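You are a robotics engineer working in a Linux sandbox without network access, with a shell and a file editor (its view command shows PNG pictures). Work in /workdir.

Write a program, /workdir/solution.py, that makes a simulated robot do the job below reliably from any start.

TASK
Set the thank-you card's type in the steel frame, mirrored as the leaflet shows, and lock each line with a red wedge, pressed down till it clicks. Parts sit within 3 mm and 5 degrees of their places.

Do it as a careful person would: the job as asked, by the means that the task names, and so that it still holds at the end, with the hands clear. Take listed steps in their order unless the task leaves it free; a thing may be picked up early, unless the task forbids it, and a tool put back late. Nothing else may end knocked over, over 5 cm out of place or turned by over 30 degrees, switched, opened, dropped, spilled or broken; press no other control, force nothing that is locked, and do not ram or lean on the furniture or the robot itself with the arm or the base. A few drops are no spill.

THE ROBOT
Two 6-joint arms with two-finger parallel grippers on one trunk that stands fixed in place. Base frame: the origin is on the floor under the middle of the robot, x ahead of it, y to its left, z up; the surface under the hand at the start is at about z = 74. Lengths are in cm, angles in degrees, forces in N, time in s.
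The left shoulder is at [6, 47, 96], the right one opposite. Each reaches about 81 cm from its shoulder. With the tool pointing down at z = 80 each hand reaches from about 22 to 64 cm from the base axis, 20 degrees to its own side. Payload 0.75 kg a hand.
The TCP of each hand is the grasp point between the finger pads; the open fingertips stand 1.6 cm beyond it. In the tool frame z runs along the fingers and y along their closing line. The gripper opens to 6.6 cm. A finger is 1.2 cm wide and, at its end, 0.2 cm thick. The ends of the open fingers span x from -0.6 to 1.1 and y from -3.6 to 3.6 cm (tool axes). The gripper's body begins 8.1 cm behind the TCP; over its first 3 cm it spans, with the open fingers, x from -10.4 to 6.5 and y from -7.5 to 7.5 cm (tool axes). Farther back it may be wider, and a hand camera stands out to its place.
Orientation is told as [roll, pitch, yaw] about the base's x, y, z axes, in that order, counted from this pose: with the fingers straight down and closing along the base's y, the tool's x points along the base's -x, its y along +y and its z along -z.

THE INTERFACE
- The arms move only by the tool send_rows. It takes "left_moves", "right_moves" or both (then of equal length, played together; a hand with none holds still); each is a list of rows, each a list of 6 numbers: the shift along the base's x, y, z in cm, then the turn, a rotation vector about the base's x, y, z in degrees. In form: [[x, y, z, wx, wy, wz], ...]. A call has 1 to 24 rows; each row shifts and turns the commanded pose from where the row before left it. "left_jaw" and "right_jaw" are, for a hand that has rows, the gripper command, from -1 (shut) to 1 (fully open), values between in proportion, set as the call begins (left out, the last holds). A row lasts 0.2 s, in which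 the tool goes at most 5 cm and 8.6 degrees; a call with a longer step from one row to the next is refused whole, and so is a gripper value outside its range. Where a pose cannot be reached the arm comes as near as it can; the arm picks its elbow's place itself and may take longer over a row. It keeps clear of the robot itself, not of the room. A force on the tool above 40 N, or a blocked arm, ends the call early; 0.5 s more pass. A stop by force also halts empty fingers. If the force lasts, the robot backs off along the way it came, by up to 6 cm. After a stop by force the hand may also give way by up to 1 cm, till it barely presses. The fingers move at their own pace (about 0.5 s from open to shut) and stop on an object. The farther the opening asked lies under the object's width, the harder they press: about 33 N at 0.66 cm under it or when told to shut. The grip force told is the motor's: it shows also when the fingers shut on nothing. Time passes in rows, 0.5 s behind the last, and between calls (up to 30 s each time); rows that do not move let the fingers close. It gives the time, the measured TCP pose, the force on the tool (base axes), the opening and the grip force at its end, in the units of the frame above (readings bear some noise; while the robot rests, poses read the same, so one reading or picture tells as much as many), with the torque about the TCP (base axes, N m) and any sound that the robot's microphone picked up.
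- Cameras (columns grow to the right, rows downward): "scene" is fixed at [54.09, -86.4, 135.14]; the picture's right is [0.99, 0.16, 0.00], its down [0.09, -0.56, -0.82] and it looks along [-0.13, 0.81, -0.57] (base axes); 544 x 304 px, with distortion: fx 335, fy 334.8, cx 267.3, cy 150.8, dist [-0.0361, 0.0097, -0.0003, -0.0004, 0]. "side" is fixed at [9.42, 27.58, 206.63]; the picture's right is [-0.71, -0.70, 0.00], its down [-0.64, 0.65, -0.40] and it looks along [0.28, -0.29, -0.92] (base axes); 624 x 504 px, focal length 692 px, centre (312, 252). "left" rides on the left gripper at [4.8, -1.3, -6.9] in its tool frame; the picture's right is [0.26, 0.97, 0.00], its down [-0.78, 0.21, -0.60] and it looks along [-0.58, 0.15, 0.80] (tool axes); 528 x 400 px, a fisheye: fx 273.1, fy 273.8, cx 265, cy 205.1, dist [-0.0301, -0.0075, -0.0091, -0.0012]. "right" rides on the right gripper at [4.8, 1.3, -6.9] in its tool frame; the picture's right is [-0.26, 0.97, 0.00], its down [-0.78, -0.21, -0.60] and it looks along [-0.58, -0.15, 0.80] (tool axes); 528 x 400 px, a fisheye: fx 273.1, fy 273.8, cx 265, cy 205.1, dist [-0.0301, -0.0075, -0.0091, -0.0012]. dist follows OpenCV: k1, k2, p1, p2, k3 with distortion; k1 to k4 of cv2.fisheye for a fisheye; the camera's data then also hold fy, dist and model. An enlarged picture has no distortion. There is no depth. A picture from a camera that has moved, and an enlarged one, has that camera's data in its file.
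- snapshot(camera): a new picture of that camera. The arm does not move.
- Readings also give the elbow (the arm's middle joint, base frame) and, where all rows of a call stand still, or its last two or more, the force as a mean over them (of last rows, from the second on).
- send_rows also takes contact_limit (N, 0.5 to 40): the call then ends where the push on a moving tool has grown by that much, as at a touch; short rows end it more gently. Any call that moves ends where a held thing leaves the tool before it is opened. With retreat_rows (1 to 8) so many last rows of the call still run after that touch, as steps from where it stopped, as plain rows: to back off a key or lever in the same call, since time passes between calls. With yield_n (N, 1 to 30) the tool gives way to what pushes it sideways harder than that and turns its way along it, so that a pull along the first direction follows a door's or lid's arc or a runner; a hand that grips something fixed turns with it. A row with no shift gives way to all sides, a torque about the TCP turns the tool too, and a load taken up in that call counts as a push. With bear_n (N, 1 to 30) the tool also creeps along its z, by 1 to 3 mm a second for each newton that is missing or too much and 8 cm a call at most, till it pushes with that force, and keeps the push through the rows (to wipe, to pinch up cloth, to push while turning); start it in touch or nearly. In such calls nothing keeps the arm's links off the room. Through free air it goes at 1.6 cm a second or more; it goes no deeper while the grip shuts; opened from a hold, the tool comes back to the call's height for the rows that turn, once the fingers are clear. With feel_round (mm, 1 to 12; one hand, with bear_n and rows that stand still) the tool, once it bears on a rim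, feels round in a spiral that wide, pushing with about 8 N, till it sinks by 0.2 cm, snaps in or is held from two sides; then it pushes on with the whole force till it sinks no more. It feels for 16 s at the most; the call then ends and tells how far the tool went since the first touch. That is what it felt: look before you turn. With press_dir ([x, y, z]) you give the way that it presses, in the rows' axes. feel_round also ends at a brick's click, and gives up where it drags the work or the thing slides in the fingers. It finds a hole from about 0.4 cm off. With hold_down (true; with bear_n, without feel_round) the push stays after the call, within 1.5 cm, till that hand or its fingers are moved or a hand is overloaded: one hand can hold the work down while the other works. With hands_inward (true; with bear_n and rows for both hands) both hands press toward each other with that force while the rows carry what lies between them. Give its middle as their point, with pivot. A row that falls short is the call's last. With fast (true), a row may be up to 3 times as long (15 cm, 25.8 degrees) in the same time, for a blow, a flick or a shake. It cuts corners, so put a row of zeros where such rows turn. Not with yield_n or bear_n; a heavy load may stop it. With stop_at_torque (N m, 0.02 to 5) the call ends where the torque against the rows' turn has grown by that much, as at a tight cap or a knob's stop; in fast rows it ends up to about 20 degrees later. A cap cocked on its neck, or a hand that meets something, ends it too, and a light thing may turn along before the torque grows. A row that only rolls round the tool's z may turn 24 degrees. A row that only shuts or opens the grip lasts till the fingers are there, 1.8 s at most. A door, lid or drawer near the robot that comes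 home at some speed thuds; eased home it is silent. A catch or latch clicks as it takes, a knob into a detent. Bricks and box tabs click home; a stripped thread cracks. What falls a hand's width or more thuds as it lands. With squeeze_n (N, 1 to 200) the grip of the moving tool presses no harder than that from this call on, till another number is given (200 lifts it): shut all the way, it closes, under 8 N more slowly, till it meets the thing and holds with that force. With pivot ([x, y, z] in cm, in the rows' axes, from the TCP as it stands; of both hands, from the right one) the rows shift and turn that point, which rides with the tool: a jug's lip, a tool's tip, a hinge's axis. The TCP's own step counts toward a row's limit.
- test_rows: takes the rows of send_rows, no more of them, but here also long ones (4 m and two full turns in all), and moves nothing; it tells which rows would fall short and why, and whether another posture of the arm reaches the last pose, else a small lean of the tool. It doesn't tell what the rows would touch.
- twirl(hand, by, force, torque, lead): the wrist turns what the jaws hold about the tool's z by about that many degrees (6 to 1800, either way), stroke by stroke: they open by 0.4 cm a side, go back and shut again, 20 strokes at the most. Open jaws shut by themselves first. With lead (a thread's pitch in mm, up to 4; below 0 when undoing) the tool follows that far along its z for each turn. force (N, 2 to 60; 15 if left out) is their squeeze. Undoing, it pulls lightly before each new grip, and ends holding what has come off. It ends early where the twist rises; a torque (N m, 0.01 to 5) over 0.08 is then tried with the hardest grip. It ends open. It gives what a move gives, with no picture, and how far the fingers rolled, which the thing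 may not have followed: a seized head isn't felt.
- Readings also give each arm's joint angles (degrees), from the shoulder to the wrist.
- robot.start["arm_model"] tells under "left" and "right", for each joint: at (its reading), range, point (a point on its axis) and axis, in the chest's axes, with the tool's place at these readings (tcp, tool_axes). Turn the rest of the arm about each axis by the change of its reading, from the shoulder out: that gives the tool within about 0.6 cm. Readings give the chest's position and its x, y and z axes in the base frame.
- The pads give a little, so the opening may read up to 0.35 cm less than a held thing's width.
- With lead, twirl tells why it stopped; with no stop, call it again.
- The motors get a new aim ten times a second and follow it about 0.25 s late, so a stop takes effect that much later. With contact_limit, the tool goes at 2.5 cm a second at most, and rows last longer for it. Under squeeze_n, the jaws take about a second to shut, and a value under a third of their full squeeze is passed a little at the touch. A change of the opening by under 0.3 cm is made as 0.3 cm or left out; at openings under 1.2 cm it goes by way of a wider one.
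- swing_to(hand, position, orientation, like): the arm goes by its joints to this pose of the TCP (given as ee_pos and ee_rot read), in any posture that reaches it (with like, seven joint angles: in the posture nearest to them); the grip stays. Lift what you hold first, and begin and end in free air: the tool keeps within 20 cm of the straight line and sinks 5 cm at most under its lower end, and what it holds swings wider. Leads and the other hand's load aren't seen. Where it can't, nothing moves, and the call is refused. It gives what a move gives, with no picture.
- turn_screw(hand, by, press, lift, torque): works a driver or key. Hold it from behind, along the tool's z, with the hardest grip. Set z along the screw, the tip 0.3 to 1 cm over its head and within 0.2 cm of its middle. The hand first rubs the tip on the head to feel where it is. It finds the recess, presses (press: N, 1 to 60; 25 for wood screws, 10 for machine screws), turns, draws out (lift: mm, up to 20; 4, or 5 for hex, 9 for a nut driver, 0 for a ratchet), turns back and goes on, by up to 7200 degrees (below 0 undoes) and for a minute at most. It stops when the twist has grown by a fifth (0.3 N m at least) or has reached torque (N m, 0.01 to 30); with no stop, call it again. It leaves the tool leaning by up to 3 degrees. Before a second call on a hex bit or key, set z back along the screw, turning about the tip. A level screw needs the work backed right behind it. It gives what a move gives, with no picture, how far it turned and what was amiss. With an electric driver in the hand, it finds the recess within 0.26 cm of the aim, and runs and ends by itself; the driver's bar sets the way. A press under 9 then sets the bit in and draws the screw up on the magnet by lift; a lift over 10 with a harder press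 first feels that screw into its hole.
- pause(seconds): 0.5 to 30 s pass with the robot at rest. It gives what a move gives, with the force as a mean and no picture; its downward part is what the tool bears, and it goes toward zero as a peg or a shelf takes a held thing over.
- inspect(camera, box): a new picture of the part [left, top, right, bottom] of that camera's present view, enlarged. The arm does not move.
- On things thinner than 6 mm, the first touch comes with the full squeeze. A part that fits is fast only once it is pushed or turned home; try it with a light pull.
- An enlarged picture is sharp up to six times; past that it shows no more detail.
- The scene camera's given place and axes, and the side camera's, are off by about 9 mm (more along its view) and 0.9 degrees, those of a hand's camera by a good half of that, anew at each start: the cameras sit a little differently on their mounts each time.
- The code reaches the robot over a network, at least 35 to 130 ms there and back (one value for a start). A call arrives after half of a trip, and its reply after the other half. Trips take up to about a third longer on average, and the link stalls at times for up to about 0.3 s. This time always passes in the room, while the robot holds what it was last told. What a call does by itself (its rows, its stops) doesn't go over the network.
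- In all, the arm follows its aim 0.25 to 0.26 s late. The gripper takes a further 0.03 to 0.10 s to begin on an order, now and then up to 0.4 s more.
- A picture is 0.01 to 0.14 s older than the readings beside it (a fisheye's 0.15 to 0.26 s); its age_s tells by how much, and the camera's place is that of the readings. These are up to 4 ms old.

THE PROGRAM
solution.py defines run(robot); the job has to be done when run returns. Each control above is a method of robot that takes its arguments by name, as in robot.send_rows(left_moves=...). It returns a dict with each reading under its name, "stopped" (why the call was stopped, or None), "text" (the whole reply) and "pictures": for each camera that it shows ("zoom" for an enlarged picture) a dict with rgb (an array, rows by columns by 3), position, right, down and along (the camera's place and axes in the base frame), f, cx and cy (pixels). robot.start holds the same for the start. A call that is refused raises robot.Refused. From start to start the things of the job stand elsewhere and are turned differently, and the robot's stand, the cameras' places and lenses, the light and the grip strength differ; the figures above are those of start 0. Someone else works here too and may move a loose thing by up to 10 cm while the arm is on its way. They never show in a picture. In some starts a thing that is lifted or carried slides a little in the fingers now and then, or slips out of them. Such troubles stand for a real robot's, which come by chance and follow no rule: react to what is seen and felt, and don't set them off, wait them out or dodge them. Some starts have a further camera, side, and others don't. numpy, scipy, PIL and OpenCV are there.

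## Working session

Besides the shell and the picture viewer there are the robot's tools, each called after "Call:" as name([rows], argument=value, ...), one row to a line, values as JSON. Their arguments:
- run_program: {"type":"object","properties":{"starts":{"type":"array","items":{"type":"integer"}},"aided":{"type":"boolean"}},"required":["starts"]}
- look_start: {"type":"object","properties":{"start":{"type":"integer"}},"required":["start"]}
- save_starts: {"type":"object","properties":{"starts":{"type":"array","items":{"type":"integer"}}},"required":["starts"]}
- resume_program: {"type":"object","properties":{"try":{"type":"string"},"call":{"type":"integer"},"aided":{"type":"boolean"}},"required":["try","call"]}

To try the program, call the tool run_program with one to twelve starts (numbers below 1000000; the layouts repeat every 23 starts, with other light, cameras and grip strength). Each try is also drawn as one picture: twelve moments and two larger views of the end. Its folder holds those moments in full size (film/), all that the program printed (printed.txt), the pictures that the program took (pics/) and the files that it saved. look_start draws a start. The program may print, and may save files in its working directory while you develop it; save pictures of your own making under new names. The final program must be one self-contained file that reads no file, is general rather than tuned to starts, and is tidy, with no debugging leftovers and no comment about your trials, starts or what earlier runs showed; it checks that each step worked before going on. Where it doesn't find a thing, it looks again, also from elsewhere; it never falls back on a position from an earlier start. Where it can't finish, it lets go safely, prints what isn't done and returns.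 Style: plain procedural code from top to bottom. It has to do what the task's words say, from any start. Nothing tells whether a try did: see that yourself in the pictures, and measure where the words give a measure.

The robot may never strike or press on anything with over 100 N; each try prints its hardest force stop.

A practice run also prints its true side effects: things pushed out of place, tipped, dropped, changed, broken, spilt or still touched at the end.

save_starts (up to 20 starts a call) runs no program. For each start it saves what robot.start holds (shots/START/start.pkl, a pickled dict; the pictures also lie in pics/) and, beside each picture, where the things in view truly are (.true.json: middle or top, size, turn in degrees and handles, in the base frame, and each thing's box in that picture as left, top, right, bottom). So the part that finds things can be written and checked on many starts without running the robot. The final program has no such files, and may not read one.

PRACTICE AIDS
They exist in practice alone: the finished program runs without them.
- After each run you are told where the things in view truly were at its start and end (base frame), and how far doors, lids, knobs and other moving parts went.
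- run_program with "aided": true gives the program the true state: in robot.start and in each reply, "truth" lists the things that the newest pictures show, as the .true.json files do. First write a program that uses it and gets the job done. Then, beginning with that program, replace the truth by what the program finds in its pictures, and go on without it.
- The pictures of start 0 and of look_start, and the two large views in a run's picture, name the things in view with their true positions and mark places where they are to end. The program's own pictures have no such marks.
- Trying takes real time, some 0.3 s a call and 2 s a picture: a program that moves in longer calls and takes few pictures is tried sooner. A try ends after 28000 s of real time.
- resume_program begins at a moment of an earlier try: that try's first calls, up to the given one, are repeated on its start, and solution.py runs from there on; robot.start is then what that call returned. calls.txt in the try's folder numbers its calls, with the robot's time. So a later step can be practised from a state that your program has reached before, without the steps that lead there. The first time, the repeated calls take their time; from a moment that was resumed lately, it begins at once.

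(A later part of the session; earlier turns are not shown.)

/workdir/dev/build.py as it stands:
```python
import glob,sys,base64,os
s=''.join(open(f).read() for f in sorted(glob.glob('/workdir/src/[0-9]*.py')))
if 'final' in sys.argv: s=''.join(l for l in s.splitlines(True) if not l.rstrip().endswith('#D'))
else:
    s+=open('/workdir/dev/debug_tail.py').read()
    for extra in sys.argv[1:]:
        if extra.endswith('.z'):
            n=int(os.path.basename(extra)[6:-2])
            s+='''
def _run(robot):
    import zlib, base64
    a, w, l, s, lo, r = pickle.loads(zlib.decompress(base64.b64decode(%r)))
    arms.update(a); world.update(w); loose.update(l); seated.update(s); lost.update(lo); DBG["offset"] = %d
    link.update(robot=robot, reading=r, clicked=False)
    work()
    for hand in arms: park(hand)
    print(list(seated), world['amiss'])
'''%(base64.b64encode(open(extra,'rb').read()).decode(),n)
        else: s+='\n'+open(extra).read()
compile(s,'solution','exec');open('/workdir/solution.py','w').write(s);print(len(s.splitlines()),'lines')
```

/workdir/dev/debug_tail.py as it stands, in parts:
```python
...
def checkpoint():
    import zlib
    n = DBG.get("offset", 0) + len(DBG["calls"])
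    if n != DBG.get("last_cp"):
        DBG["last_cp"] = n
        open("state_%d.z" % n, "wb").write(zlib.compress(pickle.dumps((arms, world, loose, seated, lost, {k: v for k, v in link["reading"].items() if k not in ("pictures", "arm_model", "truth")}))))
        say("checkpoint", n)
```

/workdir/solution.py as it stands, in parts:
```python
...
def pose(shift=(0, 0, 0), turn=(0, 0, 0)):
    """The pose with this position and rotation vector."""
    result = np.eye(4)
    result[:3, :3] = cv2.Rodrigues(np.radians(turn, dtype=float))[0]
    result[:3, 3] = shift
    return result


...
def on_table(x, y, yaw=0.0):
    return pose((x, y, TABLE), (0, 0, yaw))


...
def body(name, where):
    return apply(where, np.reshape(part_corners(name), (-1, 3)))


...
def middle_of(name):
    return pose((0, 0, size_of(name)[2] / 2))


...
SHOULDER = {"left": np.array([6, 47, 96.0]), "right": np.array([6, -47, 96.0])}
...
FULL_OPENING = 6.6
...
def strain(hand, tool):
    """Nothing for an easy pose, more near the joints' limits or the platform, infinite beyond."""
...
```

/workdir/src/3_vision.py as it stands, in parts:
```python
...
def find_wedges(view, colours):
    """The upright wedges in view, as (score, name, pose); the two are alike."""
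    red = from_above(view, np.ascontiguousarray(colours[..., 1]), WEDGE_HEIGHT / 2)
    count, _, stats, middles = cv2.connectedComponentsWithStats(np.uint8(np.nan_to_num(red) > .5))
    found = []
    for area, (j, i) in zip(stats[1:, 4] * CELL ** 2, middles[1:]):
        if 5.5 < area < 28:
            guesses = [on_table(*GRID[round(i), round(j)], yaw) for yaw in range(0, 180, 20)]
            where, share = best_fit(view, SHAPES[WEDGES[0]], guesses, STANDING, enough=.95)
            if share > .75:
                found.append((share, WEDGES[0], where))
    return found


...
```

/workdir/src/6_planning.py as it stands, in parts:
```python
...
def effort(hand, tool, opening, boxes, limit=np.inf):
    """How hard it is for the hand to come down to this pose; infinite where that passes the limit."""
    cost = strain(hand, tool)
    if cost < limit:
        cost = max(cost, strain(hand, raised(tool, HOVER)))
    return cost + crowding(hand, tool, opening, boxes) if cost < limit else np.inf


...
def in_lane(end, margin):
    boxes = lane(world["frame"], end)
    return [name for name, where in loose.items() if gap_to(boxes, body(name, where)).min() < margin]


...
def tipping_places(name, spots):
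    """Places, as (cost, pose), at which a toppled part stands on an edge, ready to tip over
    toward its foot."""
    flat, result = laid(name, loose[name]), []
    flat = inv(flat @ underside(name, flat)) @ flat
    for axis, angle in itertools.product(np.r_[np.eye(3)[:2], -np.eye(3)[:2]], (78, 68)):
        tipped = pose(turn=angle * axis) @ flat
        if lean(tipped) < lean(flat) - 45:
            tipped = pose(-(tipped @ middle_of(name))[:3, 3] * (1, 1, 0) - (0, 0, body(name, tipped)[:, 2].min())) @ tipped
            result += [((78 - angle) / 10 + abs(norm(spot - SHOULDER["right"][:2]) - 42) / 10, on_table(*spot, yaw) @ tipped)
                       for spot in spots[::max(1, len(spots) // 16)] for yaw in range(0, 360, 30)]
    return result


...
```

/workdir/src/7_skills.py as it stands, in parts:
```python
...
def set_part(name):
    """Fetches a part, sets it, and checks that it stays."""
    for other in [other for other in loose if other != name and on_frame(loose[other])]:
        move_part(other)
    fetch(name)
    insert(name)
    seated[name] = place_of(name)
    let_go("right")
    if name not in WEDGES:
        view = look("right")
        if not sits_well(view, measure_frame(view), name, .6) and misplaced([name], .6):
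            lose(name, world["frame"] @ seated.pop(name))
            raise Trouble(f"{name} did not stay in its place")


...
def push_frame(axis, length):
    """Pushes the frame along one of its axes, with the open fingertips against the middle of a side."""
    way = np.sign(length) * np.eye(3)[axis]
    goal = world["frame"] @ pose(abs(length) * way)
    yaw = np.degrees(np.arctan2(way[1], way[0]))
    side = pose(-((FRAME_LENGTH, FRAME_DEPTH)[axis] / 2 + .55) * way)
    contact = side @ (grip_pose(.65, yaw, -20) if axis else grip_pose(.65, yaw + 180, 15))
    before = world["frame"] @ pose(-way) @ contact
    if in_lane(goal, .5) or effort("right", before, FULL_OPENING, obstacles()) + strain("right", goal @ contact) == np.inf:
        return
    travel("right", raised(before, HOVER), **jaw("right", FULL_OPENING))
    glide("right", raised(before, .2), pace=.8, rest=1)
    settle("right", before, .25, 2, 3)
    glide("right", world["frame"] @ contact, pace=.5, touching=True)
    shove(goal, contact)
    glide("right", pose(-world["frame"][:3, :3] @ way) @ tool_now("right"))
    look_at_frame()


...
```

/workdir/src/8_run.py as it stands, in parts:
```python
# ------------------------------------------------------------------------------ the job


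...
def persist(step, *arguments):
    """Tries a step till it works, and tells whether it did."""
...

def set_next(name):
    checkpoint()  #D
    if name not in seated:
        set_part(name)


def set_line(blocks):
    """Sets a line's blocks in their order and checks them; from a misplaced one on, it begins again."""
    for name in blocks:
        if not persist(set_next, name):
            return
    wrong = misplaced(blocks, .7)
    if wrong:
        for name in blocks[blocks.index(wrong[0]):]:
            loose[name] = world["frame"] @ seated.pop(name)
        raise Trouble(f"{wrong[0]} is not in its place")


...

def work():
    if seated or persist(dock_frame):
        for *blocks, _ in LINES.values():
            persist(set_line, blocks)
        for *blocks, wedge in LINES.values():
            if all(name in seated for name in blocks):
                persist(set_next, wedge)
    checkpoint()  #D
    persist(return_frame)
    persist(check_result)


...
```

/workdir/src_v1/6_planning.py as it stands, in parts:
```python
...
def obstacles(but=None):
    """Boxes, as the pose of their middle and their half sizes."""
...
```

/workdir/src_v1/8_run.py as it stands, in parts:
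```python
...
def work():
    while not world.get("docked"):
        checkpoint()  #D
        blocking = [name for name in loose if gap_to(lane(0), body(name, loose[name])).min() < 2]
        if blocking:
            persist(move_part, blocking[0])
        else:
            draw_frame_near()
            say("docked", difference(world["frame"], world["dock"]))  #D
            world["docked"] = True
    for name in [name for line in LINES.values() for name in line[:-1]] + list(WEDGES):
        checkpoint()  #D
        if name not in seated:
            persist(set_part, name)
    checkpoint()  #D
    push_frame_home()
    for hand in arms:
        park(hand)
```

```bash
cd /workdir; python3 - <<'E'
import re
def sub(f,a,b):
    p='/workdir/src/'+f; s=open(p).read(); assert s.count(a)==1,(f,a,s.count(a)); open(p,'w').write(s.replace(a,b))
sub('3_vision.py','    count, _, stats, middles = cv2','    _, _, stats, middles = cv2')
sub('6_planning.py','''            tipped = pose(-(tipped @ middle_of(name))[:3, 3] * (1, 1, 0) - (0, 0, body(name, tipped)[:, 2].min())) @ tipped
            result += [((78 - angle) / 10 + abs(norm(spot - SHOULDER["right"][:2]) - 42) / 10, on_table(*spot, yaw) @ tipped)
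                       for spot in spots[::max(1, len(spots) // 16)] for yaw in range(0, 360, 30)]
''','''            tipped[:3, 3] -= (*(tipped @ middle_of(name))[:2, 3], body(name, tipped)[:, 2].min())
            for spot, yaw in itertools.product(spots[::max(1, len(spots) // 16)], range(0, 360, 30)):
                cost = (78 - angle) / 10 + abs(norm(spot - SHOULDER["right"][:2]) - 42) / 10
                result.append((cost, on_table(*spot, yaw) @ tipped))
''')
sub('7_skills.py','''    if in_lane(goal, .5) or effort("right", before, FULL_OPENING, obstacles()) + strain("right", goal @ contact) == np.inf:
        return
''','''    cost = effort("right", before, FULL_OPENING, obstacles()) + strain("right", goal @ contact)
    if in_lane(goal, .5) or cost == np.inf:
        return
''')
sub('7_skills.py','''    """Fetches a part, sets it, and checks that it stays."""
''','''    """Fetches a part, sets it, and checks that it stays."""
    checkpoint()  #D
    if name in seated:
        return
''')
sub('8_run.py','''def set_next(name):
    checkpoint()  #D
    if name not in seated:
        set_part(name)


''','')
sub('8_run.py','persist(set_next, name)','persist(set_part, name)')
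sub('8_run.py','persist(set_next, wedge)','persist(set_part, wedge)')
sub('8_run.py','''def work():
    if seated or persist(dock_frame):''','''def set_type():
    """Draws the frame near, sets both lines, locks them, and puts the frame back."""
    if persist(dock_frame):''')
sub('8_run.py','        work()\n','        set_type()\n')
sub('8_run.py','# ------------------------------------------------------------------------------ the job\n','# ------------------------------------------------------------------------------ the whole job\n')
s=open('dev/build.py').read()
s=s.replace("    work()\n","    if seated: globals()['dock_frame'] = lambda: None\n    set_type()\n")
open('dev/build.py','w').write(s)
E
tail -c 300 src/8_run.py | cat -A | tail -3; python3 dev/build.py final; awk 'length>120{print FILENAME": "FNR": "length}' solution.py; python3 dev/build.py
```

```text
        persist(park, hand)$
    undone = [name for line in LINES.values() for name in line if name not in seated or name in world["amiss"]]$
    print("Not done: " + ", ".join(undone) + "." if undone else "The type is set and both lines are locked.")$
1573 lines
1666 lines
```

Call:
run_program(starts=[18,19,20,22], aided=false)

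```text
start 18: the program ran to its end; ended at 940 s after 587 calls; force stops 0; side effects: none; picture: runs/021_start18/film.png
truly, at the start (base frame, cm): letter t block middle [63.3, -19.9, 75.2], turned -124.0 degrees; letter h block middle [62.5, 21.2, 75.2], turned 49.0 degrees; letter a block middle [57.6, -38.4, 75.2], turned -128.0 degrees; letter n block middle [39.3, 15.0, 75.2], turned -31.0 degrees; letter k block middle [66.4, -12.5, 75.2], turned -77.0 degrees; flower block middle [54.9, 19.2, 75.2], turned 175.0 degrees; letter y block middle [41.7, -0.3, 75.2], turned 70.0 degrees; letter o block middle [40.8, -25.9, 75.2], turned -83.0 degrees; letter u block middle [46.6, 11.6, 75.2], turned -105.0 degrees; heart block middle [47.2, -32.7, 75.2], turned -131.0 degrees; locking wedge middle [44.3, -20.6, 75.4], turned -79.0 degrees; locking wedge middle [64.6, 14.7, 75.4], turned -3.0 degrees; printing frame middle [54.5, -5.0, 74.8], turned -90.0 degrees; letter e block middle [56.5, 26.5, 75.2], turned 82.0 degrees; letter l block middle [56.5, -29.0, 75.2], turned -85.0 degrees
truly, at the end (base frame, cm): letter t block middle [54.1, -13.4, 75.8], turned -91.0 degrees; letter h block middle [54.1, -10.6, 75.8], turned -91.0 degrees; letter a block middle [54.2, -7.6, 75.8], turned -91.0 degrees; letter n block middle [54.2, -4.6, 75.8], turned 89.0 degrees; letter k block middle [54.3, -1.7, 75.8], turned -91.0 degrees; flower block middle [48.4, -13.1, 75.8], turned 89.0 degrees; letter y block middle [48.5, -10.2, 75.8], turned -91.0 degrees; letter o block middle [48.5, -7.4, 75.8], turned 89.0 degrees; letter u block middle [48.5, -4.5, 75.8], turned -91.0 degrees; heart block middle [48.6, -1.7, 75.8], turned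 -91.0 degrees; locking wedge middle [54.3, 1.0, 76.0], turned 89.0 degrees; locking wedge middle [48.6, 1.0, 76.0], turned -91.0 degrees; letter e block middle [56.5, 26.5, 75.2], turned 82.0 degrees; letter l block middle [56.5, -29.0, 75.2], turned -85.0 degrees; paper pad middle [59.0, 49.0, 74.6], turned -95.0 degrees; ink case middle [52.0, -60.0, 74.9], turned -82.0 degrees
The type is set and both lines are locked.
calls 587 views 95 real 676 sim 940.0 troubles 0

start 19: the program ran to its end; ended at 1054 s after 656 calls; force stops 0; side effects: none; picture: runs/021_start19/film.png
truly, at the start (base frame, cm): letter t block middle [56.8, -21.8, 75.2], turned -104.0 degrees; letter h block middle [38.7, 9.7, 75.2], turned 66.0 degrees; letter a block middle [63.6, -32.2, 75.2], turned -62.0 degrees; letter n block middle [47.0, 21.3, 75.2], turned 20.0 degrees; letter k block middle [63.1, -23.5, 75.2], turned -58.0 degrees; flower block middle [56.0, 18.3, 75.2], turned -159.0 degrees; letter y block middle [42.3, 0.1, 75.2], turned 65.0 degrees; letter o block middle [41.9, -30.2, 75.2], turned -63.0 degrees; letter u block middle [49.1, 13.7, 75.2], turned -53.0 degrees; heart block middle [60.5, -37.7, 75.2], turned -95.0 degrees; locking wedge middle [46.2, -20.0, 75.4], turned -88.0 degrees; locking wedge middle [66.7, 13.7, 75.4], turned -9.0 degrees; letter l block middle [56.5, -29.0, 75.2], turned -85.0 degrees; printing frame middle [54.5, -5.0, 74.8], turned -90.0 degrees; ink case middle [52.0, -60.0, 74.9], turned -82.0 degrees; letter e block middle [56.5, 26.5, 75.2], turned 82.0 degrees
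truly, at the end (base frame, cm): letter t block middle [54.0, -13.2, 75.8], turned -91.0 degrees; letter h block middle [54.1, -10.4, 75.8], turned 89.0 degrees; letter a block middle [54.1, -7.3, 75.8], turned -91.0 degrees; letter n block middle [54.2, -4.3, 75.8], turned -91.0 degrees; letter k block middle [54.2, -1.5, 75.8], turned -91.0 degrees; flower block middle [48.4, -12.8, 75.8], turned 89.0 degrees; letter y block middle [48.4, -9.9, 75.8], turned -91.0 degrees; letter o block middle [48.5, -7.1, 75.8], turned 89.0 degrees; letter u block middle [48.5, -4.3, 75.8], turned -91.0 degrees; heart block middle [48.6, -1.4, 75.8], turned -91.0 degrees; locking wedge middle [54.3, 1.2, 76.0], turned 89.0 degrees; locking wedge middle [48.6, 1.3, 76.0], turned -91.0 degrees; letter e block middle [56.5, 26.5, 75.2], turned 82.0 degrees; letter l block middle [56.5, -29.0, 75.2], turned -85.0 degrees; paper pad middle [59.0, 49.0, 74.6], turned -95.0 degrees; ink case middle [52.0, -60.0, 74.9], turned -82.0 degrees
Trouble: H is not where it was.
The type is set and both lines are locked.
calls 656 views 111 real 735 sim 1054.1 troubles 1

start 20: the program ran to its end; ended at 1052 s after 636 calls; force stops 0; side effects: none; picture: runs/021_start20/film.png
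truly, at the start (base frame, cm): letter t block middle [48.7, -26.3, 75.2], turned -101.0 degrees; letter h block middle [41.2, 16.1, 75.2], turned 65.0 degrees; letter a block middle [70.1, -36.6, 75.2], turned -88.0 degrees; letter n block middle [50.1, 16.4, 75.2], turned -20.0 degrees; letter k block middle [66.4, -18.4, 75.2], turned -84.0 degrees; flower block middle [61.5, 16.1, 75.2], turned -163.0 degrees; letter y block middle [47.4, 8.0, 75.2], turned 90.0 degrees; letter o block middle [49.3, -31.6, 75.2], turned -87.0 degrees; letter u block middle [57.0, 10.1, 75.2], turned -89.0 degrees; heart block middle [37.3, -40.2, 75.2], turned -133.0 degrees; locking wedge middle [40.4, -17.2, 75.4], turned -100.0 degrees; locking wedge middle [65.6, 8.8, 75.4], turned 26.0 degrees; printing frame middle [54.5, -10.0, 74.8], turned -90.0 degrees; letter l block middle [56.5, -34.0, 75.2], turned -85.0 degrees; letter e block middle [56.5, 21.5, 75.2], turned 82.0 degrees
truly, at the end (base frame, cm): letter t block middle [54.5, -17.9, 75.8], turned -91.0 degrees; letter h block middle [54.6, -15.1, 75.8], turned 88.0 degrees; letter a block middle [54.7, -12.0, 75.8], turned -91.0 degrees; letter n block middle [54.8, -9.0, 75.8], turned 89.0 degrees; letter k block middle [54.8, -6.2, 75.8], turned -91.0 degrees; flower block middle [48.9, -17.5, 75.8], turned 89.0 degrees; letter y block middle [49.0, -14.6, 75.8], turned -91.0 degrees; letter o block middle [49.0, -11.7, 75.8], turned 89.0 degrees; letter u block middle [49.1, -8.9, 75.8], turned -91.0 degrees; heart block middle [49.2, -6.1, 75.8], turned -91.0 degrees; locking wedge middle [55.0, -3.5, 76.0], turned -92.0 degrees; locking wedge middle [49.3, -3.3, 76.0], turned 89.0 degrees; letter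 l block middle [56.5, -34.0, 75.2], turned -85.0 degrees; paper pad middle [59.0, 44.0, 74.6], turned -95.0 degrees; letter e block middle [56.5, 21.5, 75.2], turned 82.0 degrees; ink case middle [52.0, -65.0, 74.9], turned -82.0 degrees
The type is set and both lines are locked.
calls 636 views 106 real 754 sim 1051.7 troubles 0

start 22: the program ran to its end; ended at 984 s after 647 calls; force stops 0; side effects: none; picture: runs/021_start22/film.png
truly, at the start (base frame, cm): letter t block middle [53.6, -19.4, 75.2], turned -97.0 degrees; letter h block middle [37.9, 6.2, 75.2], turned 113.0 degrees; letter a block middle [61.5, -36.8, 75.2], turned -65.0 degrees; letter n block middle [39.1, 13.6, 75.2], turned -29.0 degrees; letter k block middle [63.3, -26.6, 75.2], turned -52.0 degrees; flower block middle [57.9, 20.7, 75.2], turned -159.0 degrees; letter y block middle [50.4, 11.2, 75.2], turned 93.0 degrees; letter o block middle [39.5, -22.8, 75.2], turned -80.0 degrees; letter u block middle [56.0, 10.5, 75.2], turned -88.0 degrees; heart block middle [45.5, -23.6, 75.2], turned -90.0 degrees; locking wedge middle [36.6, -17.7, 75.4], turned -103.0 degrees; locking wedge middle [63.4, 13.2, 75.4], turned 15.0 degrees; letter e block middle [56.5, 26.5, 75.2], turned 82.0 degrees; printing frame middle [54.5, -5.0, 74.8], turned -90.0 degrees; letter l block middle [56.5, -29.0, 75.2], turned -85.0 degrees; paper pad middle [59.0, 49.0, 74.6], turned -95.0 degrees
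truly, at the end (base frame, cm): letter t block middle [53.6, -13.0, 75.8], turned -91.0 degrees; letter h block middle [53.6, -10.2, 75.8], turned 89.0 degrees; letter a block middle [53.6, -7.1, 75.8], turned -91.0 degrees; letter n block middle [53.7, -4.1, 75.8], turned 89.0 degrees; letter k block middle [53.7, -1.3, 75.8], turned -91.0 degrees; flower block middle [47.9, -12.7, 75.8], turned 89.0 degrees; letter y block middle [47.9, -9.8, 75.8], turned -91.0 degrees; letter o block middle [48.0, -6.9, 75.8], turned -91.0 degrees; letter u block middle [48.0, -4.1, 75.8], turned -91.0 degrees; heart block middle [48.0, -1.3, 75.8], turned -91.0 degrees; locking wedge middle [48.1, 1.4, 76.0], turned 89.0 degrees; locking wedge middle [53.8, 1.4, 76.0], turned -91.0 degrees; letter e block middle [56.5, 26.5, 75.2], turned 82.0 degrees; letter l block middle [56.5, -29.0, 75.2], turned -85.0 degrees; paper pad middle [59.0, 49.0, 74.6], turned -95.0 degrees; ink case middle [52.0, -60.0, 74.9], turned -82.0 degrees
The type is set and both lines are locked.
calls 647 views 99 real 703 sim 984.3 troubles 0
```

```bash
cd /workdir; python3 dev/sum.py 021; grep -n "home" runs/021_*/log.txt; ls runs/021_start19 runs/021_start19/film | head -70
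```

```text
== 021_start18
     93 #50 v14 calibrated 12 0.67 [52.38 -4.85 74.  ] -90.09 
    926 #579 v92 home [-1.57 -1.24 -0.12  0.    0.   -1.03]
    930 #582 v93 sits wedge 1 0.00 [ 0.  0. -0.  0.  0. -0.]
   min shares {'frame': 0.68, 'take': 0.86, 'held': 0.64, 'sits': 0.0} snap after ['16', '16'] moves 8
== 021_start19
     94 #50 v14 calibrated 12 0.93 [52.25 -4.62 74.  ] -90.22 
    370 #214 v48 take H 0.06 [ 0.88 -0.94  0.01  0.    0.   19.57]
    370 #214 v48 TROUBLE set_part ('H',) H is not where it was
    760 #466 v84 held O 0.71 [-0.14  0.08  0.44 -0.26 -0.13 -0.09]
   1040 #648 v108 home [-1.65 -1.11 -0.09  0.    0.   -1.43]
   1044 #651 v109 sits wedge 1 0.00 [-0.  0.  0.  0. -0. -0.]
   min shares {'frame': 0.54, 'take': 0.06, 'held': 0.71, 'sits': 0.0} snap after ['12', '12'] moves 10
== 021_start20
     96 #50 v14 calibrated 12 1.30 [53.14 -9.25 74.  ] -90.29 
    519 #308 v60 held K 0.54 [-0.07 -0.09  0.04 -0.18 -0.26  0.62]
    866 #525 v90 IN heart [0.1  0.01 0.31 0.38 1.13 0.08] False
   1038 #628 v103 home [-1.18 -0.72 -0.    0.    0.   -1.51]
   1041 #631 v104 sits wedge 1 0.00 [-0.  0. -0. -0. -0. -0.]
   min shares {'frame': 0.6, 'take': 0.81, 'held': 0.54, 'sits': 0.0} snap after [0, '16'] moves 10
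== 021_start22
     90 #50 v14 calibrated 12 0.76 [52.56 -4.97 74.  ] -89.95 
    971 #639 v96 home [-2.17 -0.83 -0.13  0.    0.   -0.8 ]
    974 #642 v97 sits wedge 1 0.00 [ 0.  0. -0. -0.  0.  0.]
   min shares {'frame': 0.67, 'take': 0.84, 'held': 0.67, 'sits': 0.0} snap after ['12', '12'] moves 10
runs/021_start18/log.txt:319: 926 #579 v92 home [-1.57 -1.24 -0.12  0.    0.   -1.03]
runs/021_start19/log.txt:329:1040 #648 v108 home [-1.65 -1.11 -0.09  0.    0.   -1.43]
runs/021_start20/log.txt:330:1038 #628 v103 home [-1.18 -0.72 -0.    0.    0.   -1.51]
runs/021_start22/log.txt:330: 971 #639 v96 home [-2.17 -0.83 -0.13  0.    0.   -0.8 ]
runs/021_start19:
calls.txt
film
film.png
log.pkl
log.txt
pics
printed.txt
solution.py
state_113.z
state_131.z
state_149.z
state_165.z
state_181.z
state_184.z
state_210.z
state_219.z
state_255.z
state_299.z
state_342.z
state_386.z
state_428.z
state_454.z
state_481.z
state_526.z
state_555.z
state_581.z
state_627.z

runs/021_start19/film:
00_0s.png
01_36s.png
02_76s.png
03_128s.png
04_186s.png
05_266s.png
06_332s.png
07_464s.png
08_637s.png
09_788s.png
10_922s.png
11_1054s.png
```

View /workdir/runs/021_start19/film.png

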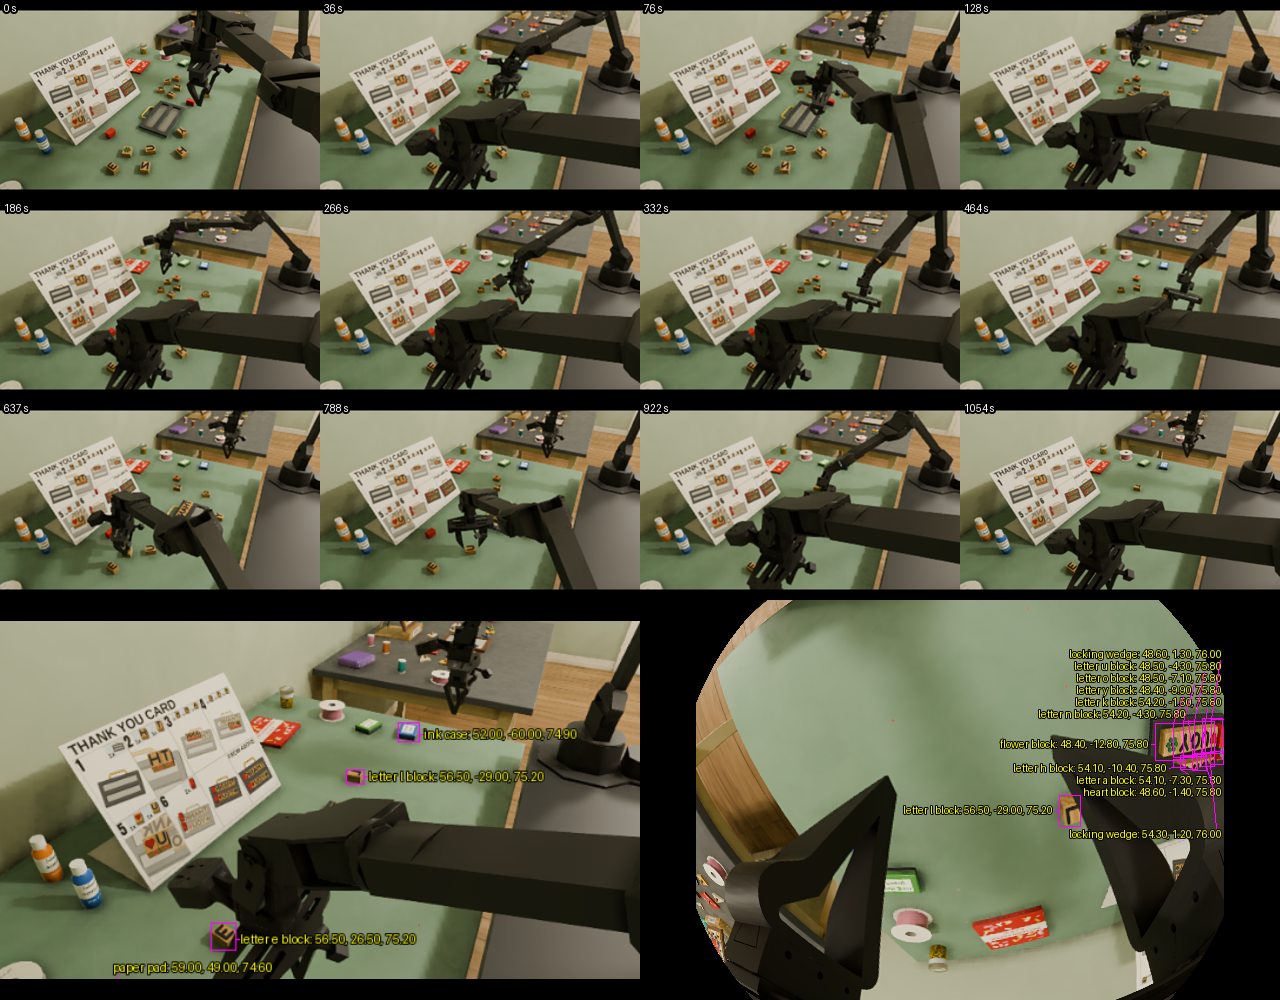

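```bash
cd /workdir; ls shots | tr '\n' ' '; ls shots/0 shots/0/pics 2>/dev/null; ls runs/021_start20/pics | tail -6; python3 - <<'E'
import glob,cv2,numpy as np
ims=[]
for r in sorted(glob.glob('/workdir/runs/021_*')):
    fs=sorted(glob.glob(r+'/pics/*right.png'))
    ims.append(np.hstack([cv2.imread(f) for f in fs[-2:]]))
cv2.imwrite('/workdir/dev/m.png',np.vstack([np.hstack(ims[:2]),np.hstack(ims[2:])]))
E
```

```text
0 1 10 11 12 13 14 15 16 17 18 19 2 20 21 22 3 4 5 6 7 8 9 shots/0:
pics
start.pkl

shots/0/pics:
000_left.json
000_left.png
000_left.true.json
000_right.json
000_right.png
000_right.true.json
000_scene.json
000_scene.png
000_scene.true.json
000_side.json
000_side.png
000_side.true.json
683_right.json
683_right.png
686_right.json
686_right.png
689_right.json
689_right.png
```

View /workdir/dev/m.png

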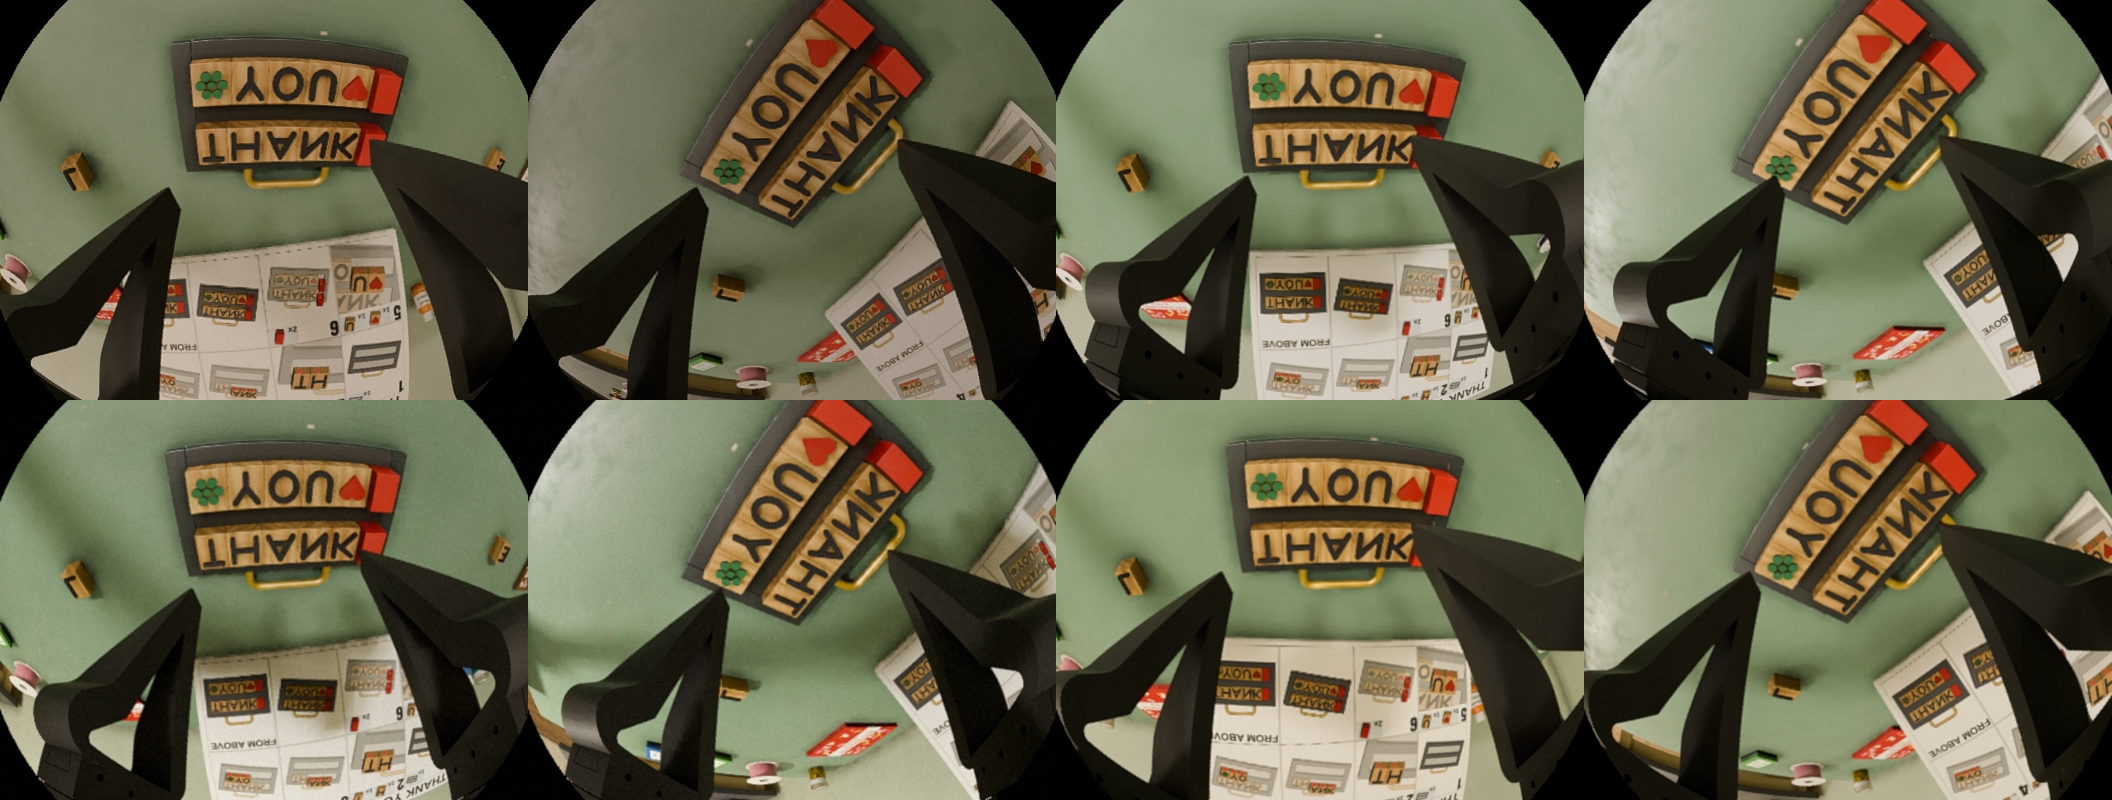

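Call:
run_program(starts=[101,102,103,104,105,106,107,108], aided=false)

```text
start 101: the program ran to its end; ended at 965 s after 620 calls; force stops 0; side effects: none; picture: runs/022_start101/film.png
truly, at the start (base frame, cm): letter t block middle [48.8, -30.2, 75.2], turned -74.0 degrees; letter h block middle [37.4, 9.5, 75.2], turned 88.0 degrees; letter a block middle [62.4, -41.8, 75.2], turned -73.0 degrees; letter n block middle [46.8, 25.1, 75.2], turned 12.0 degrees; letter k block middle [62.5, -28.2, 75.2], turned -63.0 degrees; flower block middle [54.7, 15.7, 75.2], turned -159.0 degrees; letter y block middle [44.8, 8.3, 75.2], turned 85.0 degrees; letter o block middle [42.8, -36.5, 75.2], turned -52.0 degrees; letter u block middle [51.3, 8.0, 75.2], turned -75.0 degrees; heart block middle [51.8, -41.7, 75.2], turned -90.0 degrees; locking wedge middle [48.4, -24.9, 75.4], turned -84.0 degrees; locking wedge middle [62.5, 10.1, 75.4], turned -9.0 degrees; letter l block middle [56.5, -34.0, 75.2], turned -85.0 degrees; printing frame middle [54.5, -10.0, 74.8], turned -90.0 degrees; ink case middle [52.0, -65.0, 74.9], turned -82.0 degrees
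truly, at the end (base frame, cm): letter t block middle [53.8, -18.4, 75.8], turned -92.0 degrees; letter h block middle [53.9, -15.6, 75.8], turned 88.0 degrees; letter a block middle [53.9, -12.5, 75.8], turned -92.0 degrees; letter n block middle [54.0, -9.5, 75.8], turned 88.0 degrees; letter k block middle [54.1, -6.7, 75.8], turned -92.0 degrees; flower block middle [48.1, -18.0, 75.8], turned -92.0 degrees; letter y block middle [48.2, -15.1, 75.8], turned -92.0 degrees; letter o block middle [48.3, -12.2, 75.8], turned 88.0 degrees; letter u block middle [48.3, -9.4, 75.8], turned -92.0 degrees; heart block middle [48.4, -6.6, 75.8], turned -92.0 degrees; locking wedge middle [54.2, -4.0, 76.0], turned -92.0 degrees; locking wedge middle [48.5, -3.8, 76.0], turned -91.0 degrees; letter l block middle [56.5, -34.0, 75.2], turned -85.0 degrees; paper pad middle [59.0, 44.0, 74.6], turned -95.0 degrees; letter e block middle [56.5, 21.5, 75.2], turned 82.0 degrees; ink case middle [52.0, -65.0, 74.9], turned -82.0 degrees
The type is set and both lines are locked.
calls 620 views 109 real 747 sim 965.2 troubles 0

start 102: the program ran to its end; ended at 953 s after 601 calls; force stops 0; side effects: none; picture: runs/022_start102/film.png
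truly, at the start (base frame, cm): letter t block middle [56.4, -19.0, 75.2], turned -87.0 degrees; letter h block middle [39.4, 11.8, 75.2], turned 50.0 degrees; letter a block middle [56.1, -39.8, 75.2], turned -132.0 degrees; letter n block middle [47.7, 21.1, 75.2], turned -8.0 degrees; letter k block middle [63.3, -22.3, 75.2], turned -100.0 degrees; flower block middle [55.4, 19.6, 75.2], turned -151.0 degrees; letter y block middle [49.7, 10.8, 75.2], turned 89.0 degrees; letter o block middle [42.7, -19.1, 75.2], turned -88.0 degrees; letter u block middle [58.1, 10.9, 75.2], turned -74.0 degrees; heart block middle [44.6, -28.6, 75.2], turned -107.0 degrees; locking wedge middle [39.3, -11.1, 75.4], turned -115.0 degrees; locking wedge middle [66.8, 11.2, 75.4], turned 3.0 degrees; printing frame middle [54.5, -5.0, 74.8], turned -90.0 degrees; letter l block middle [56.5, -29.0, 75.2], turned -85.0 degrees
truly, at the end (base frame, cm): letter t block middle [53.3, -12.8, 75.8], turned -89.0 degrees; letter h block middle [53.2, -10.0, 75.8], turned 91.0 degrees; letter a block middle [53.2, -7.0, 75.8], turned -89.0 degrees; letter n block middle [53.1, -4.0, 75.8], turned 91.0 degrees; letter k block middle [53.1, -1.1, 75.8], turned -89.0 degrees; flower block middle [47.6, -12.7, 75.8], turned 91.0 degrees; letter y block middle [47.5, -9.8, 75.8], turned -89.0 degrees; letter o block middle [47.5, -6.9, 75.8], turned 91.0 degrees; letter u block middle [47.4, -4.1, 75.8], turned -89.0 degrees; heart block middle [47.4, -1.3, 75.8], turned -89.0 degrees; locking wedge middle [53.0, 1.6, 76.0], turned -89.0 degrees; locking wedge middle [47.4, 1.4, 76.0], turned -90.0 degrees; letter l block middle [56.5, -29.0, 75.2], turned -85.0 degrees; letter e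 block middle [56.5, 26.5, 75.2], turned 82.0 degrees; paper pad middle [59.0, 49.0, 74.6], turned -95.0 degrees; ink case middle [52.0, -60.0, 74.9], turned -82.0 degrees
The type is set and both lines are locked.
calls 601 views 97 real 695 sim 953.2 troubles 0

start 103: the program ran to its end; ended at 1032 s after 657 calls; force stops 0; side effects: none; picture: runs/022_start103/film.png
truly, at the start (base frame, cm): letter t block middle [55.1, -19.4, 75.2], turned -64.0 degrees; letter h block middle [56.6, 18.2, 75.2], turned 83.0 degrees; letter a block middle [66.2, -39.0, 75.2], turned -110.0 degrees; letter n block middle [41.5, 13.3, 75.2], turned -23.0 degrees; letter k block middle [62.5, -22.8, 75.2], turned -86.0 degrees; flower block middle [63.3, 21.8, 75.2], turned 163.0 degrees; letter y block middle [37.6, 5.3, 75.2], turned 56.0 degrees; letter o block middle [46.9, -26.6, 75.2], turned -109.0 degrees; letter u block middle [52.7, 13.1, 75.2], turned -105.0 degrees; heart block middle [49.7, -36.0, 75.2], turned -79.0 degrees; locking wedge middle [44.2, -20.9, 75.4], turned -89.0 degrees; locking wedge middle [61.8, 15.9, 75.4], turned 21.0 degrees; printing frame middle [54.5, -5.0, 74.8], turned -90.0 degrees; letter l block middle [56.5, -29.0, 75.2], turned -85.0 degrees
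truly, at the end (base frame, cm): letter t block middle [53.2, -12.8, 75.8], turned -90.0 degrees; letter h block middle [53.2, -10.0, 75.8], turned 90.0 degrees; letter a block middle [53.1, -7.0, 75.8], turned -90.0 degrees; letter n block middle [53.1, -4.0, 75.8], turned 90.0 degrees; letter k block middle [53.1, -1.1, 75.8], turned -90.0 degrees; flower block middle [47.5, -12.6, 75.8], turned 90.0 degrees; letter y block middle [47.5, -9.7, 75.8], turned -90.0 degrees; letter o block middle [47.5, -6.9, 75.8], turned 90.0 degrees; letter u block middle [47.4, -4.0, 75.8], turned -90.0 degrees; heart block middle [47.4, -1.2, 75.8], turned -90.0 degrees; locking wedge middle [53.1, 1.5, 76.0], turned -91.0 degrees; locking wedge middle [47.5, 1.5, 76.0], turned 90.0 degrees; letter l block middle [56.5, -29.0, 75.2], turned -85.0 degrees; letter e block middle [56.5, 26.5, 75.2], turned 82.0 degrees; paper pad middle [59.0, 49.0, 74.6], turned -95.0 degrees; ink case middle [52.0, -60.0, 74.9], turned -82.0 degrees
Trouble: T is not where it was.
Trouble: the fingers did not get down beside K.
The type is set and both lines are locked.
calls 657 views 100 real 739 sim 1031.6 troubles 2

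start 104: the program ran to its end; ended at 1042 s after 661 calls; force stops 0; side effects: none; picture: runs/022_start104/film.png
truly, at the start (base frame, cm): letter t block middle [56.8, -22.2, 75.2], turned -89.0 degrees; letter h block middle [42.2, 9.2, 75.2], turned 100.0 degrees; letter a block middle [68.8, -39.4, 75.2], turned -106.0 degrees; letter n block middle [46.0, 20.1, 75.2], turned 2.0 degrees; letter k block middle [68.7, -18.0, 75.2], turned -93.0 degrees; flower block middle [59.6, 16.4, 75.2], turned -176.0 degrees; letter y block middle [47.5, 13.8, 75.2], turned 90.0 degrees; letter o block middle [49.7, -30.6, 75.2], turned -98.0 degrees; letter u block middle [56.6, 8.9, 75.2], turned -77.0 degrees; heart block middle [43.8, -33.4, 75.2], turned -113.0 degrees; locking wedge middle [43.9, -19.1, 75.4], turned -121.0 degrees; locking wedge middle [67.0, 13.4, 75.4], turned 26.0 degrees; letter e block middle [61.5, 26.5, 75.2], turned 82.0 degrees; printing frame middle [59.5, -5.0, 74.8], turned -90.0 degrees; letter l block middle [61.5, -29.0, 75.2], turned -85.0 degrees
truly, at the end (base frame, cm): letter t block middle [58.2, -13.1, 75.8], turned -90.0 degrees; letter h block middle [58.2, -10.3, 75.8], turned -90.0 degrees; letter a block middle [58.2, -7.2, 75.8], turned -90.0 degrees; letter n block middle [58.2, -4.2, 75.8], turned -90.0 degrees; letter k block middle [58.2, -1.4, 75.8], turned -90.0 degrees; flower block middle [52.6, -12.9, 75.8], turned 90.0 degrees; letter y block middle [52.5, -10.0, 75.8], turned -90.0 degrees; letter o block middle [52.5, -7.1, 75.8], turned 90.0 degrees; letter u block middle [52.5, -4.3, 75.8], turned -90.0 degrees; heart block middle [52.5, -1.5, 75.8], turned -90.0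 degrees; locking wedge middle [58.2, 1.3, 76.0], turned -90.0 degrees; locking wedge middle [52.5, 1.3, 76.0], turned 90.0 degrees; letter l block middle [61.5, -29.0, 75.2], turned -85.0 degrees; letter e block middle [61.5, 26.5, 75.2], turned 82.0 degrees; ink case middle [57.0, -60.0, 74.9], turned -82.0 degrees; paper pad middle [64.0, 49.0, 74.6], turned -95.0 degrees
The type is set and both lines are locked.
calls 661 views 109 real 771 sim 1041.8 troubles 0

start 105: the program ran to its end; ended at 1163 s after 716 calls; force stops 1, the hardest at 40 N; side effects: none; picture: runs/022_start105/film.png
truly, at the start (base frame, cm): letter t block middle [68.9, -15.0, 75.2], turned -115.0 degrees; letter h block middle [41.7, 18.7, 75.2], turned 67.0 degrees; letter a block middle [69.4, -30.5, 75.2], turned -60.0 degrees; letter n block middle [49.2, 28.2, 75.2], turned 6.0 degrees; letter k block middle [62.2, -25.0, 75.2], turned -83.0 degrees; flower block middle [56.6, 18.3, 75.2], turned -161.0 degrees; letter y block middle [36.3, -1.2, 75.2], turned 83.0 degrees; letter o block middle [43.5, -25.5, 75.2], turned -110.0 degrees; letter u block middle [53.0, 11.3, 75.2], turned -123.0 degrees; heart block middle [37.5, -23.6, 75.2], turned -99.0 degrees; locking wedge middle [43.8, -18.9, 75.4], turned -102.0 degrees; locking wedge middle [64.2, 13.3, 75.4], turned -34.0 degrees; letter e block middle [56.5, 26.5, 75.2], turned 82.0 degrees; printing frame middle [54.5, -5.0, 74.8], turned -90.0 degrees
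truly, at the end (base frame, cm): letter t block middle [53.9, -12.3, 75.8], turned -90.0 degrees; letter h block middle [53.9, -9.5, 75.8], turned -90.0 degrees; letter a block middle [53.9, -6.5, 75.8], turned -90.0 degrees; letter n block middle [53.9, -3.5, 75.8], turned -90.0 degrees; letter k block middle [54.0, -0.6, 75.8], turned -90.0 degrees; flower block middle [48.2, -12.0, 75.8], turned 90.0 degrees; letter y block middle [48.2, -9.1, 75.8], turned -90.0 degrees; letter o block middle [48.2, -6.3, 75.8], turned 90.0 degrees; letter u block middle [48.3, -3.5, 75.8], turned -90.0 degrees; heart block middle [48.3, -0.6, 75.8], turned -90.0 degrees; locking wedge middle [54.0, 2.1, 76.0], turned 90.0 degrees; locking wedge middle [48.3, 2.1, 76.0], turned -91.0 degrees; letter l block middle [56.5, -29.0, 75.2], turned -85.0 degrees; letter e block middle [56.5, 26.5, 75.2], turned 82.0 degrees; paper pad middle [59.0, 49.0, 74.6], turned -95.0 degrees; ink case middle [52.0, -60.0, 74.9], turned -82.0 degrees
Trouble: wedge 1 is not where it was.
The type is set and both lines are locked.
calls 716 views 122 real 897 sim 1163.2 troubles 1

start 106: the program ran to its end; ended at 956 s after 612 calls; force stops 0; side effects: none; picture: runs/022_start106/film.png
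truly, at the start (base frame, cm): letter t block middle [59.6, -20.6, 75.2], turned -72.0 degrees; letter h block middle [47.8, 17.3, 75.2], turned 59.0 degrees; letter a block middle [65.9, -31.1, 75.2], turned -123.0 degrees; letter n block middle [49.7, 31.1, 75.2], turned 34.0 degrees; letter k block middle [70.0, -15.4, 75.2], turned -113.0 degrees; flower block middle [62.6, 18.1, 75.2], turned -179.0 degrees; letter y block middle [43.4, 9.9, 75.2], turned 120.0 degrees; letter o block middle [44.5, -26.9, 75.2], turned -108.0 degrees; letter u block middle [50.9, 11.4, 75.2], turned -121.0 degrees; heart block middle [58.4, -39.1, 75.2], turned -85.0 degrees; locking wedge middle [50.7, -19.8, 75.4], turned -94.0 degrees; locking wedge middle [66.6, 6.2, 75.4], turned 2.0 degrees; printing frame middle [54.5, -5.0, 74.8], turned -90.0 degrees; letter l block middle [56.5, -29.0, 75.2], turned -85.0 degrees
truly, at the end (base frame, cm): letter t block middle [53.1, -13.2, 75.8], turned -89.0 degrees; letter h block middle [53.1, -10.4, 75.8], turned 91.0 degrees; letter a block middle [53.1, -7.4, 75.8], turned -89.0 degrees; letter n block middle [53.0, -4.4, 75.8], turned 91.0 degrees; letter k block middle [53.0, -1.5, 75.8], turned -89.0 degrees; flower block middle [47.4, -13.1, 75.8], turned 91.0 degrees; letter y block middle [47.4, -10.2, 75.8], turned -89.0 degrees; letter o block middle [47.4, -7.3, 75.8], turned 91.0 degrees; letter u block middle [47.3, -4.5, 75.8], turned -89.0 degrees; heart block middle [47.3, -1.6, 75.8], turned -89.0 degrees; locking wedge middle [53.0, 1.2, 76.0], turned -90.0 degrees; locking wedge middle [47.3, 1.1, 76.0], turned -90.0 degrees; letter l block middle [56.5, -29.0, 75.2], turned -85.0 degrees; letter e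 block middle [56.5, 26.5, 75.2], turned 82.0 degrees; paper pad middle [59.0, 49.0, 74.6], turned -95.0 degrees; ink case middle [52.0, -60.0, 74.9], turned -82.0 degrees
The type is set and both lines are locked.
calls 612 views 101 real 732 sim 956.0 troubles 0

start 107: the program ran to its end; ended at 875 s after 555 calls; force stops 0; side effects: none; picture: runs/022_start107/film.png
truly, at the start (base frame, cm): letter t block middle [54.0, -31.5, 75.2], turned -51.0 degrees; letter h block middle [36.3, -1.1, 75.2], turned 86.0 degrees; letter a block middle [56.1, -49.8, 75.2], turned -118.0 degrees; letter n block middle [37.8, 11.2, 75.2], turned 32.0 degrees; letter k block middle [63.3, -32.5, 75.2], turned -82.0 degrees; flower block middle [61.8, 8.2, 75.2], turned 166.0 degrees; letter y block middle [44.7, -0.4, 75.2], turned 98.0 degrees; letter o block middle [44.5, -41.1, 75.2], turned -77.0 degrees; letter u block middle [53.1, 2.1, 75.2], turned -104.0 degrees; heart block middle [43.6, -34.1, 75.2], turned -63.0 degrees; locking wedge middle [38.2, -20.3, 75.4], turned -73.0 degrees; locking wedge middle [62.9, 1.3, 75.4], turned -6.0 degrees; letter e block middle [56.5, 16.5, 75.2], turned 82.0 degrees; printing frame middle [54.5, -15.0, 74.8], turned -90.0 degrees; letter l block middle [56.5, -39.0, 75.2], turned -85.0 degrees
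truly, at the end (base frame, cm): letter t block middle [54.3, -23.0, 75.8], turned -90.0 degrees; letter h block middle [54.3, -20.2, 75.8], turned 90.0 degrees; letter a block middle [54.3, -17.2, 75.8], turned -90.0 degrees; letter n block middle [54.3, -14.2, 75.8], turned 90.0 degrees; letter k block middle [54.3, -11.3, 75.8], turned -90.0 degrees; flower block middle [48.7, -22.8, 75.8], turned -90.0 degrees; letter y block middle [48.7, -19.9, 75.8], turned -90.0 degrees; letter o block middle [48.7, -17.0, 75.8], turned 90.0 degrees; letter u block middle [48.7, -14.2, 75.8], turned -90.0 degrees; heart block middle [48.7, -11.3, 75.8], turned -90.0 degrees; locking wedge middle [54.4, -8.6, 76.0], turned 90.0 degrees; locking wedge middle [68.8, 5.7, 75.4], turned -6.0 degrees; letter l block middle [56.5, -39.0, 75.2], turned -85.0 degrees; paper pad middle [59.0, 39.0, 74.6], turned -95.0 degrees; printing frame middle [53.1, -15.9, 74.8], turned -90.0 degrees; letter e block middle [56.5, 16.5, 75.2], turned 82.0 degrees
Trouble: wedge 2 is not where it was.
Trouble: no hand can take wedge 2.
Trouble: no hand can take wedge 2.
Trouble: no hand can take wedge 2.
Trouble: no hand can take wedge 2.
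Trouble: no hand can take wedge 2.
Not done: wedge 2.
calls 555 views 90 real 652 sim 874.9 troubles 6

start 108: the program ran to its end; ended at 976 s after 637 calls; force stops 0; side effects: none; picture: runs/022_start108/film.png
truly, at the start (base frame, cm): letter t block middle [61.8, -26.0, 75.2], turned -107.0 degrees; letter h block middle [37.2, 8.3, 75.2], turned 81.0 degrees; letter a block middle [62.4, -36.8, 75.2], turned -106.0 degrees; letter n block middle [42.2, 18.0, 75.2], turned -3.0 degrees; letter k block middle [65.9, -16.6, 75.2], turned -88.0 degrees; flower block middle [61.7, 15.4, 75.2], turned 173.0 degrees; letter y block middle [39.3, -2.0, 75.2], turned 57.0 degrees; letter o block middle [38.1, -21.2, 75.2], turned -65.0 degrees; letter u block middle [52.2, 10.5, 75.2], turned -131.0 degrees; heart block middle [54.7, -46.4, 75.2], turned -103.0 degrees; locking wedge middle [46.6, -24.7, 75.4], turned -84.0 degrees; locking wedge middle [62.3, 9.3, 75.4], turned -22.0 degrees; printing frame middle [54.5, -10.0, 74.8], turned -90.0 degrees; letter e block middle [56.5, 21.5, 75.2], turned 82.0 degrees; letter l block middle [56.5, -34.0, 75.2], turned -85.0 degrees
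truly, at the end (base frame, cm): letter t block middle [54.4, -17.9, 75.8], turned -91.0 degrees; letter h block middle [54.5, -15.1, 75.8], turned 89.0 degrees; letter a block middle [54.5, -12.0, 75.8], turned -91.0 degrees; letter n block middle [54.5, -9.0, 75.8], turned -91.0 degrees; letter k block middle [54.6, -6.2, 75.8], turned -91.0 degrees; flower block middle [48.7, -17.6, 75.8], turned 89.0 degrees; letter y block middle [48.8, -14.7, 75.8], turned -91.0 degrees; letter o block middle [48.8, -11.8, 75.8], turned -91.0 degrees; letter u block middle [48.9, -9.0, 75.8], turned -91.0 degrees; heart block middle [48.9, -6.2, 75.8], turned -91.0 degrees; locking wedge middle [54.6, -3.5, 76.0], turned 88.0 degrees; locking wedge middle [49.0, -3.4, 76.0], turned 89.0 degrees; letter l block middle [56.5, -34.0, 75.2], turned -85.0 degrees; paper pad middle [59.0, 44.0, 74.6], turned -95.0 degrees; letter e block middle [56.5, 21.5, 75.2], turned 82.0 degrees; ink case middle [52.0, -65.0, 74.9], turned -82.0 degrees
The type is set and both lines are locked.
calls 637 views 109 real 718 sim 975.6 troubles 0
```

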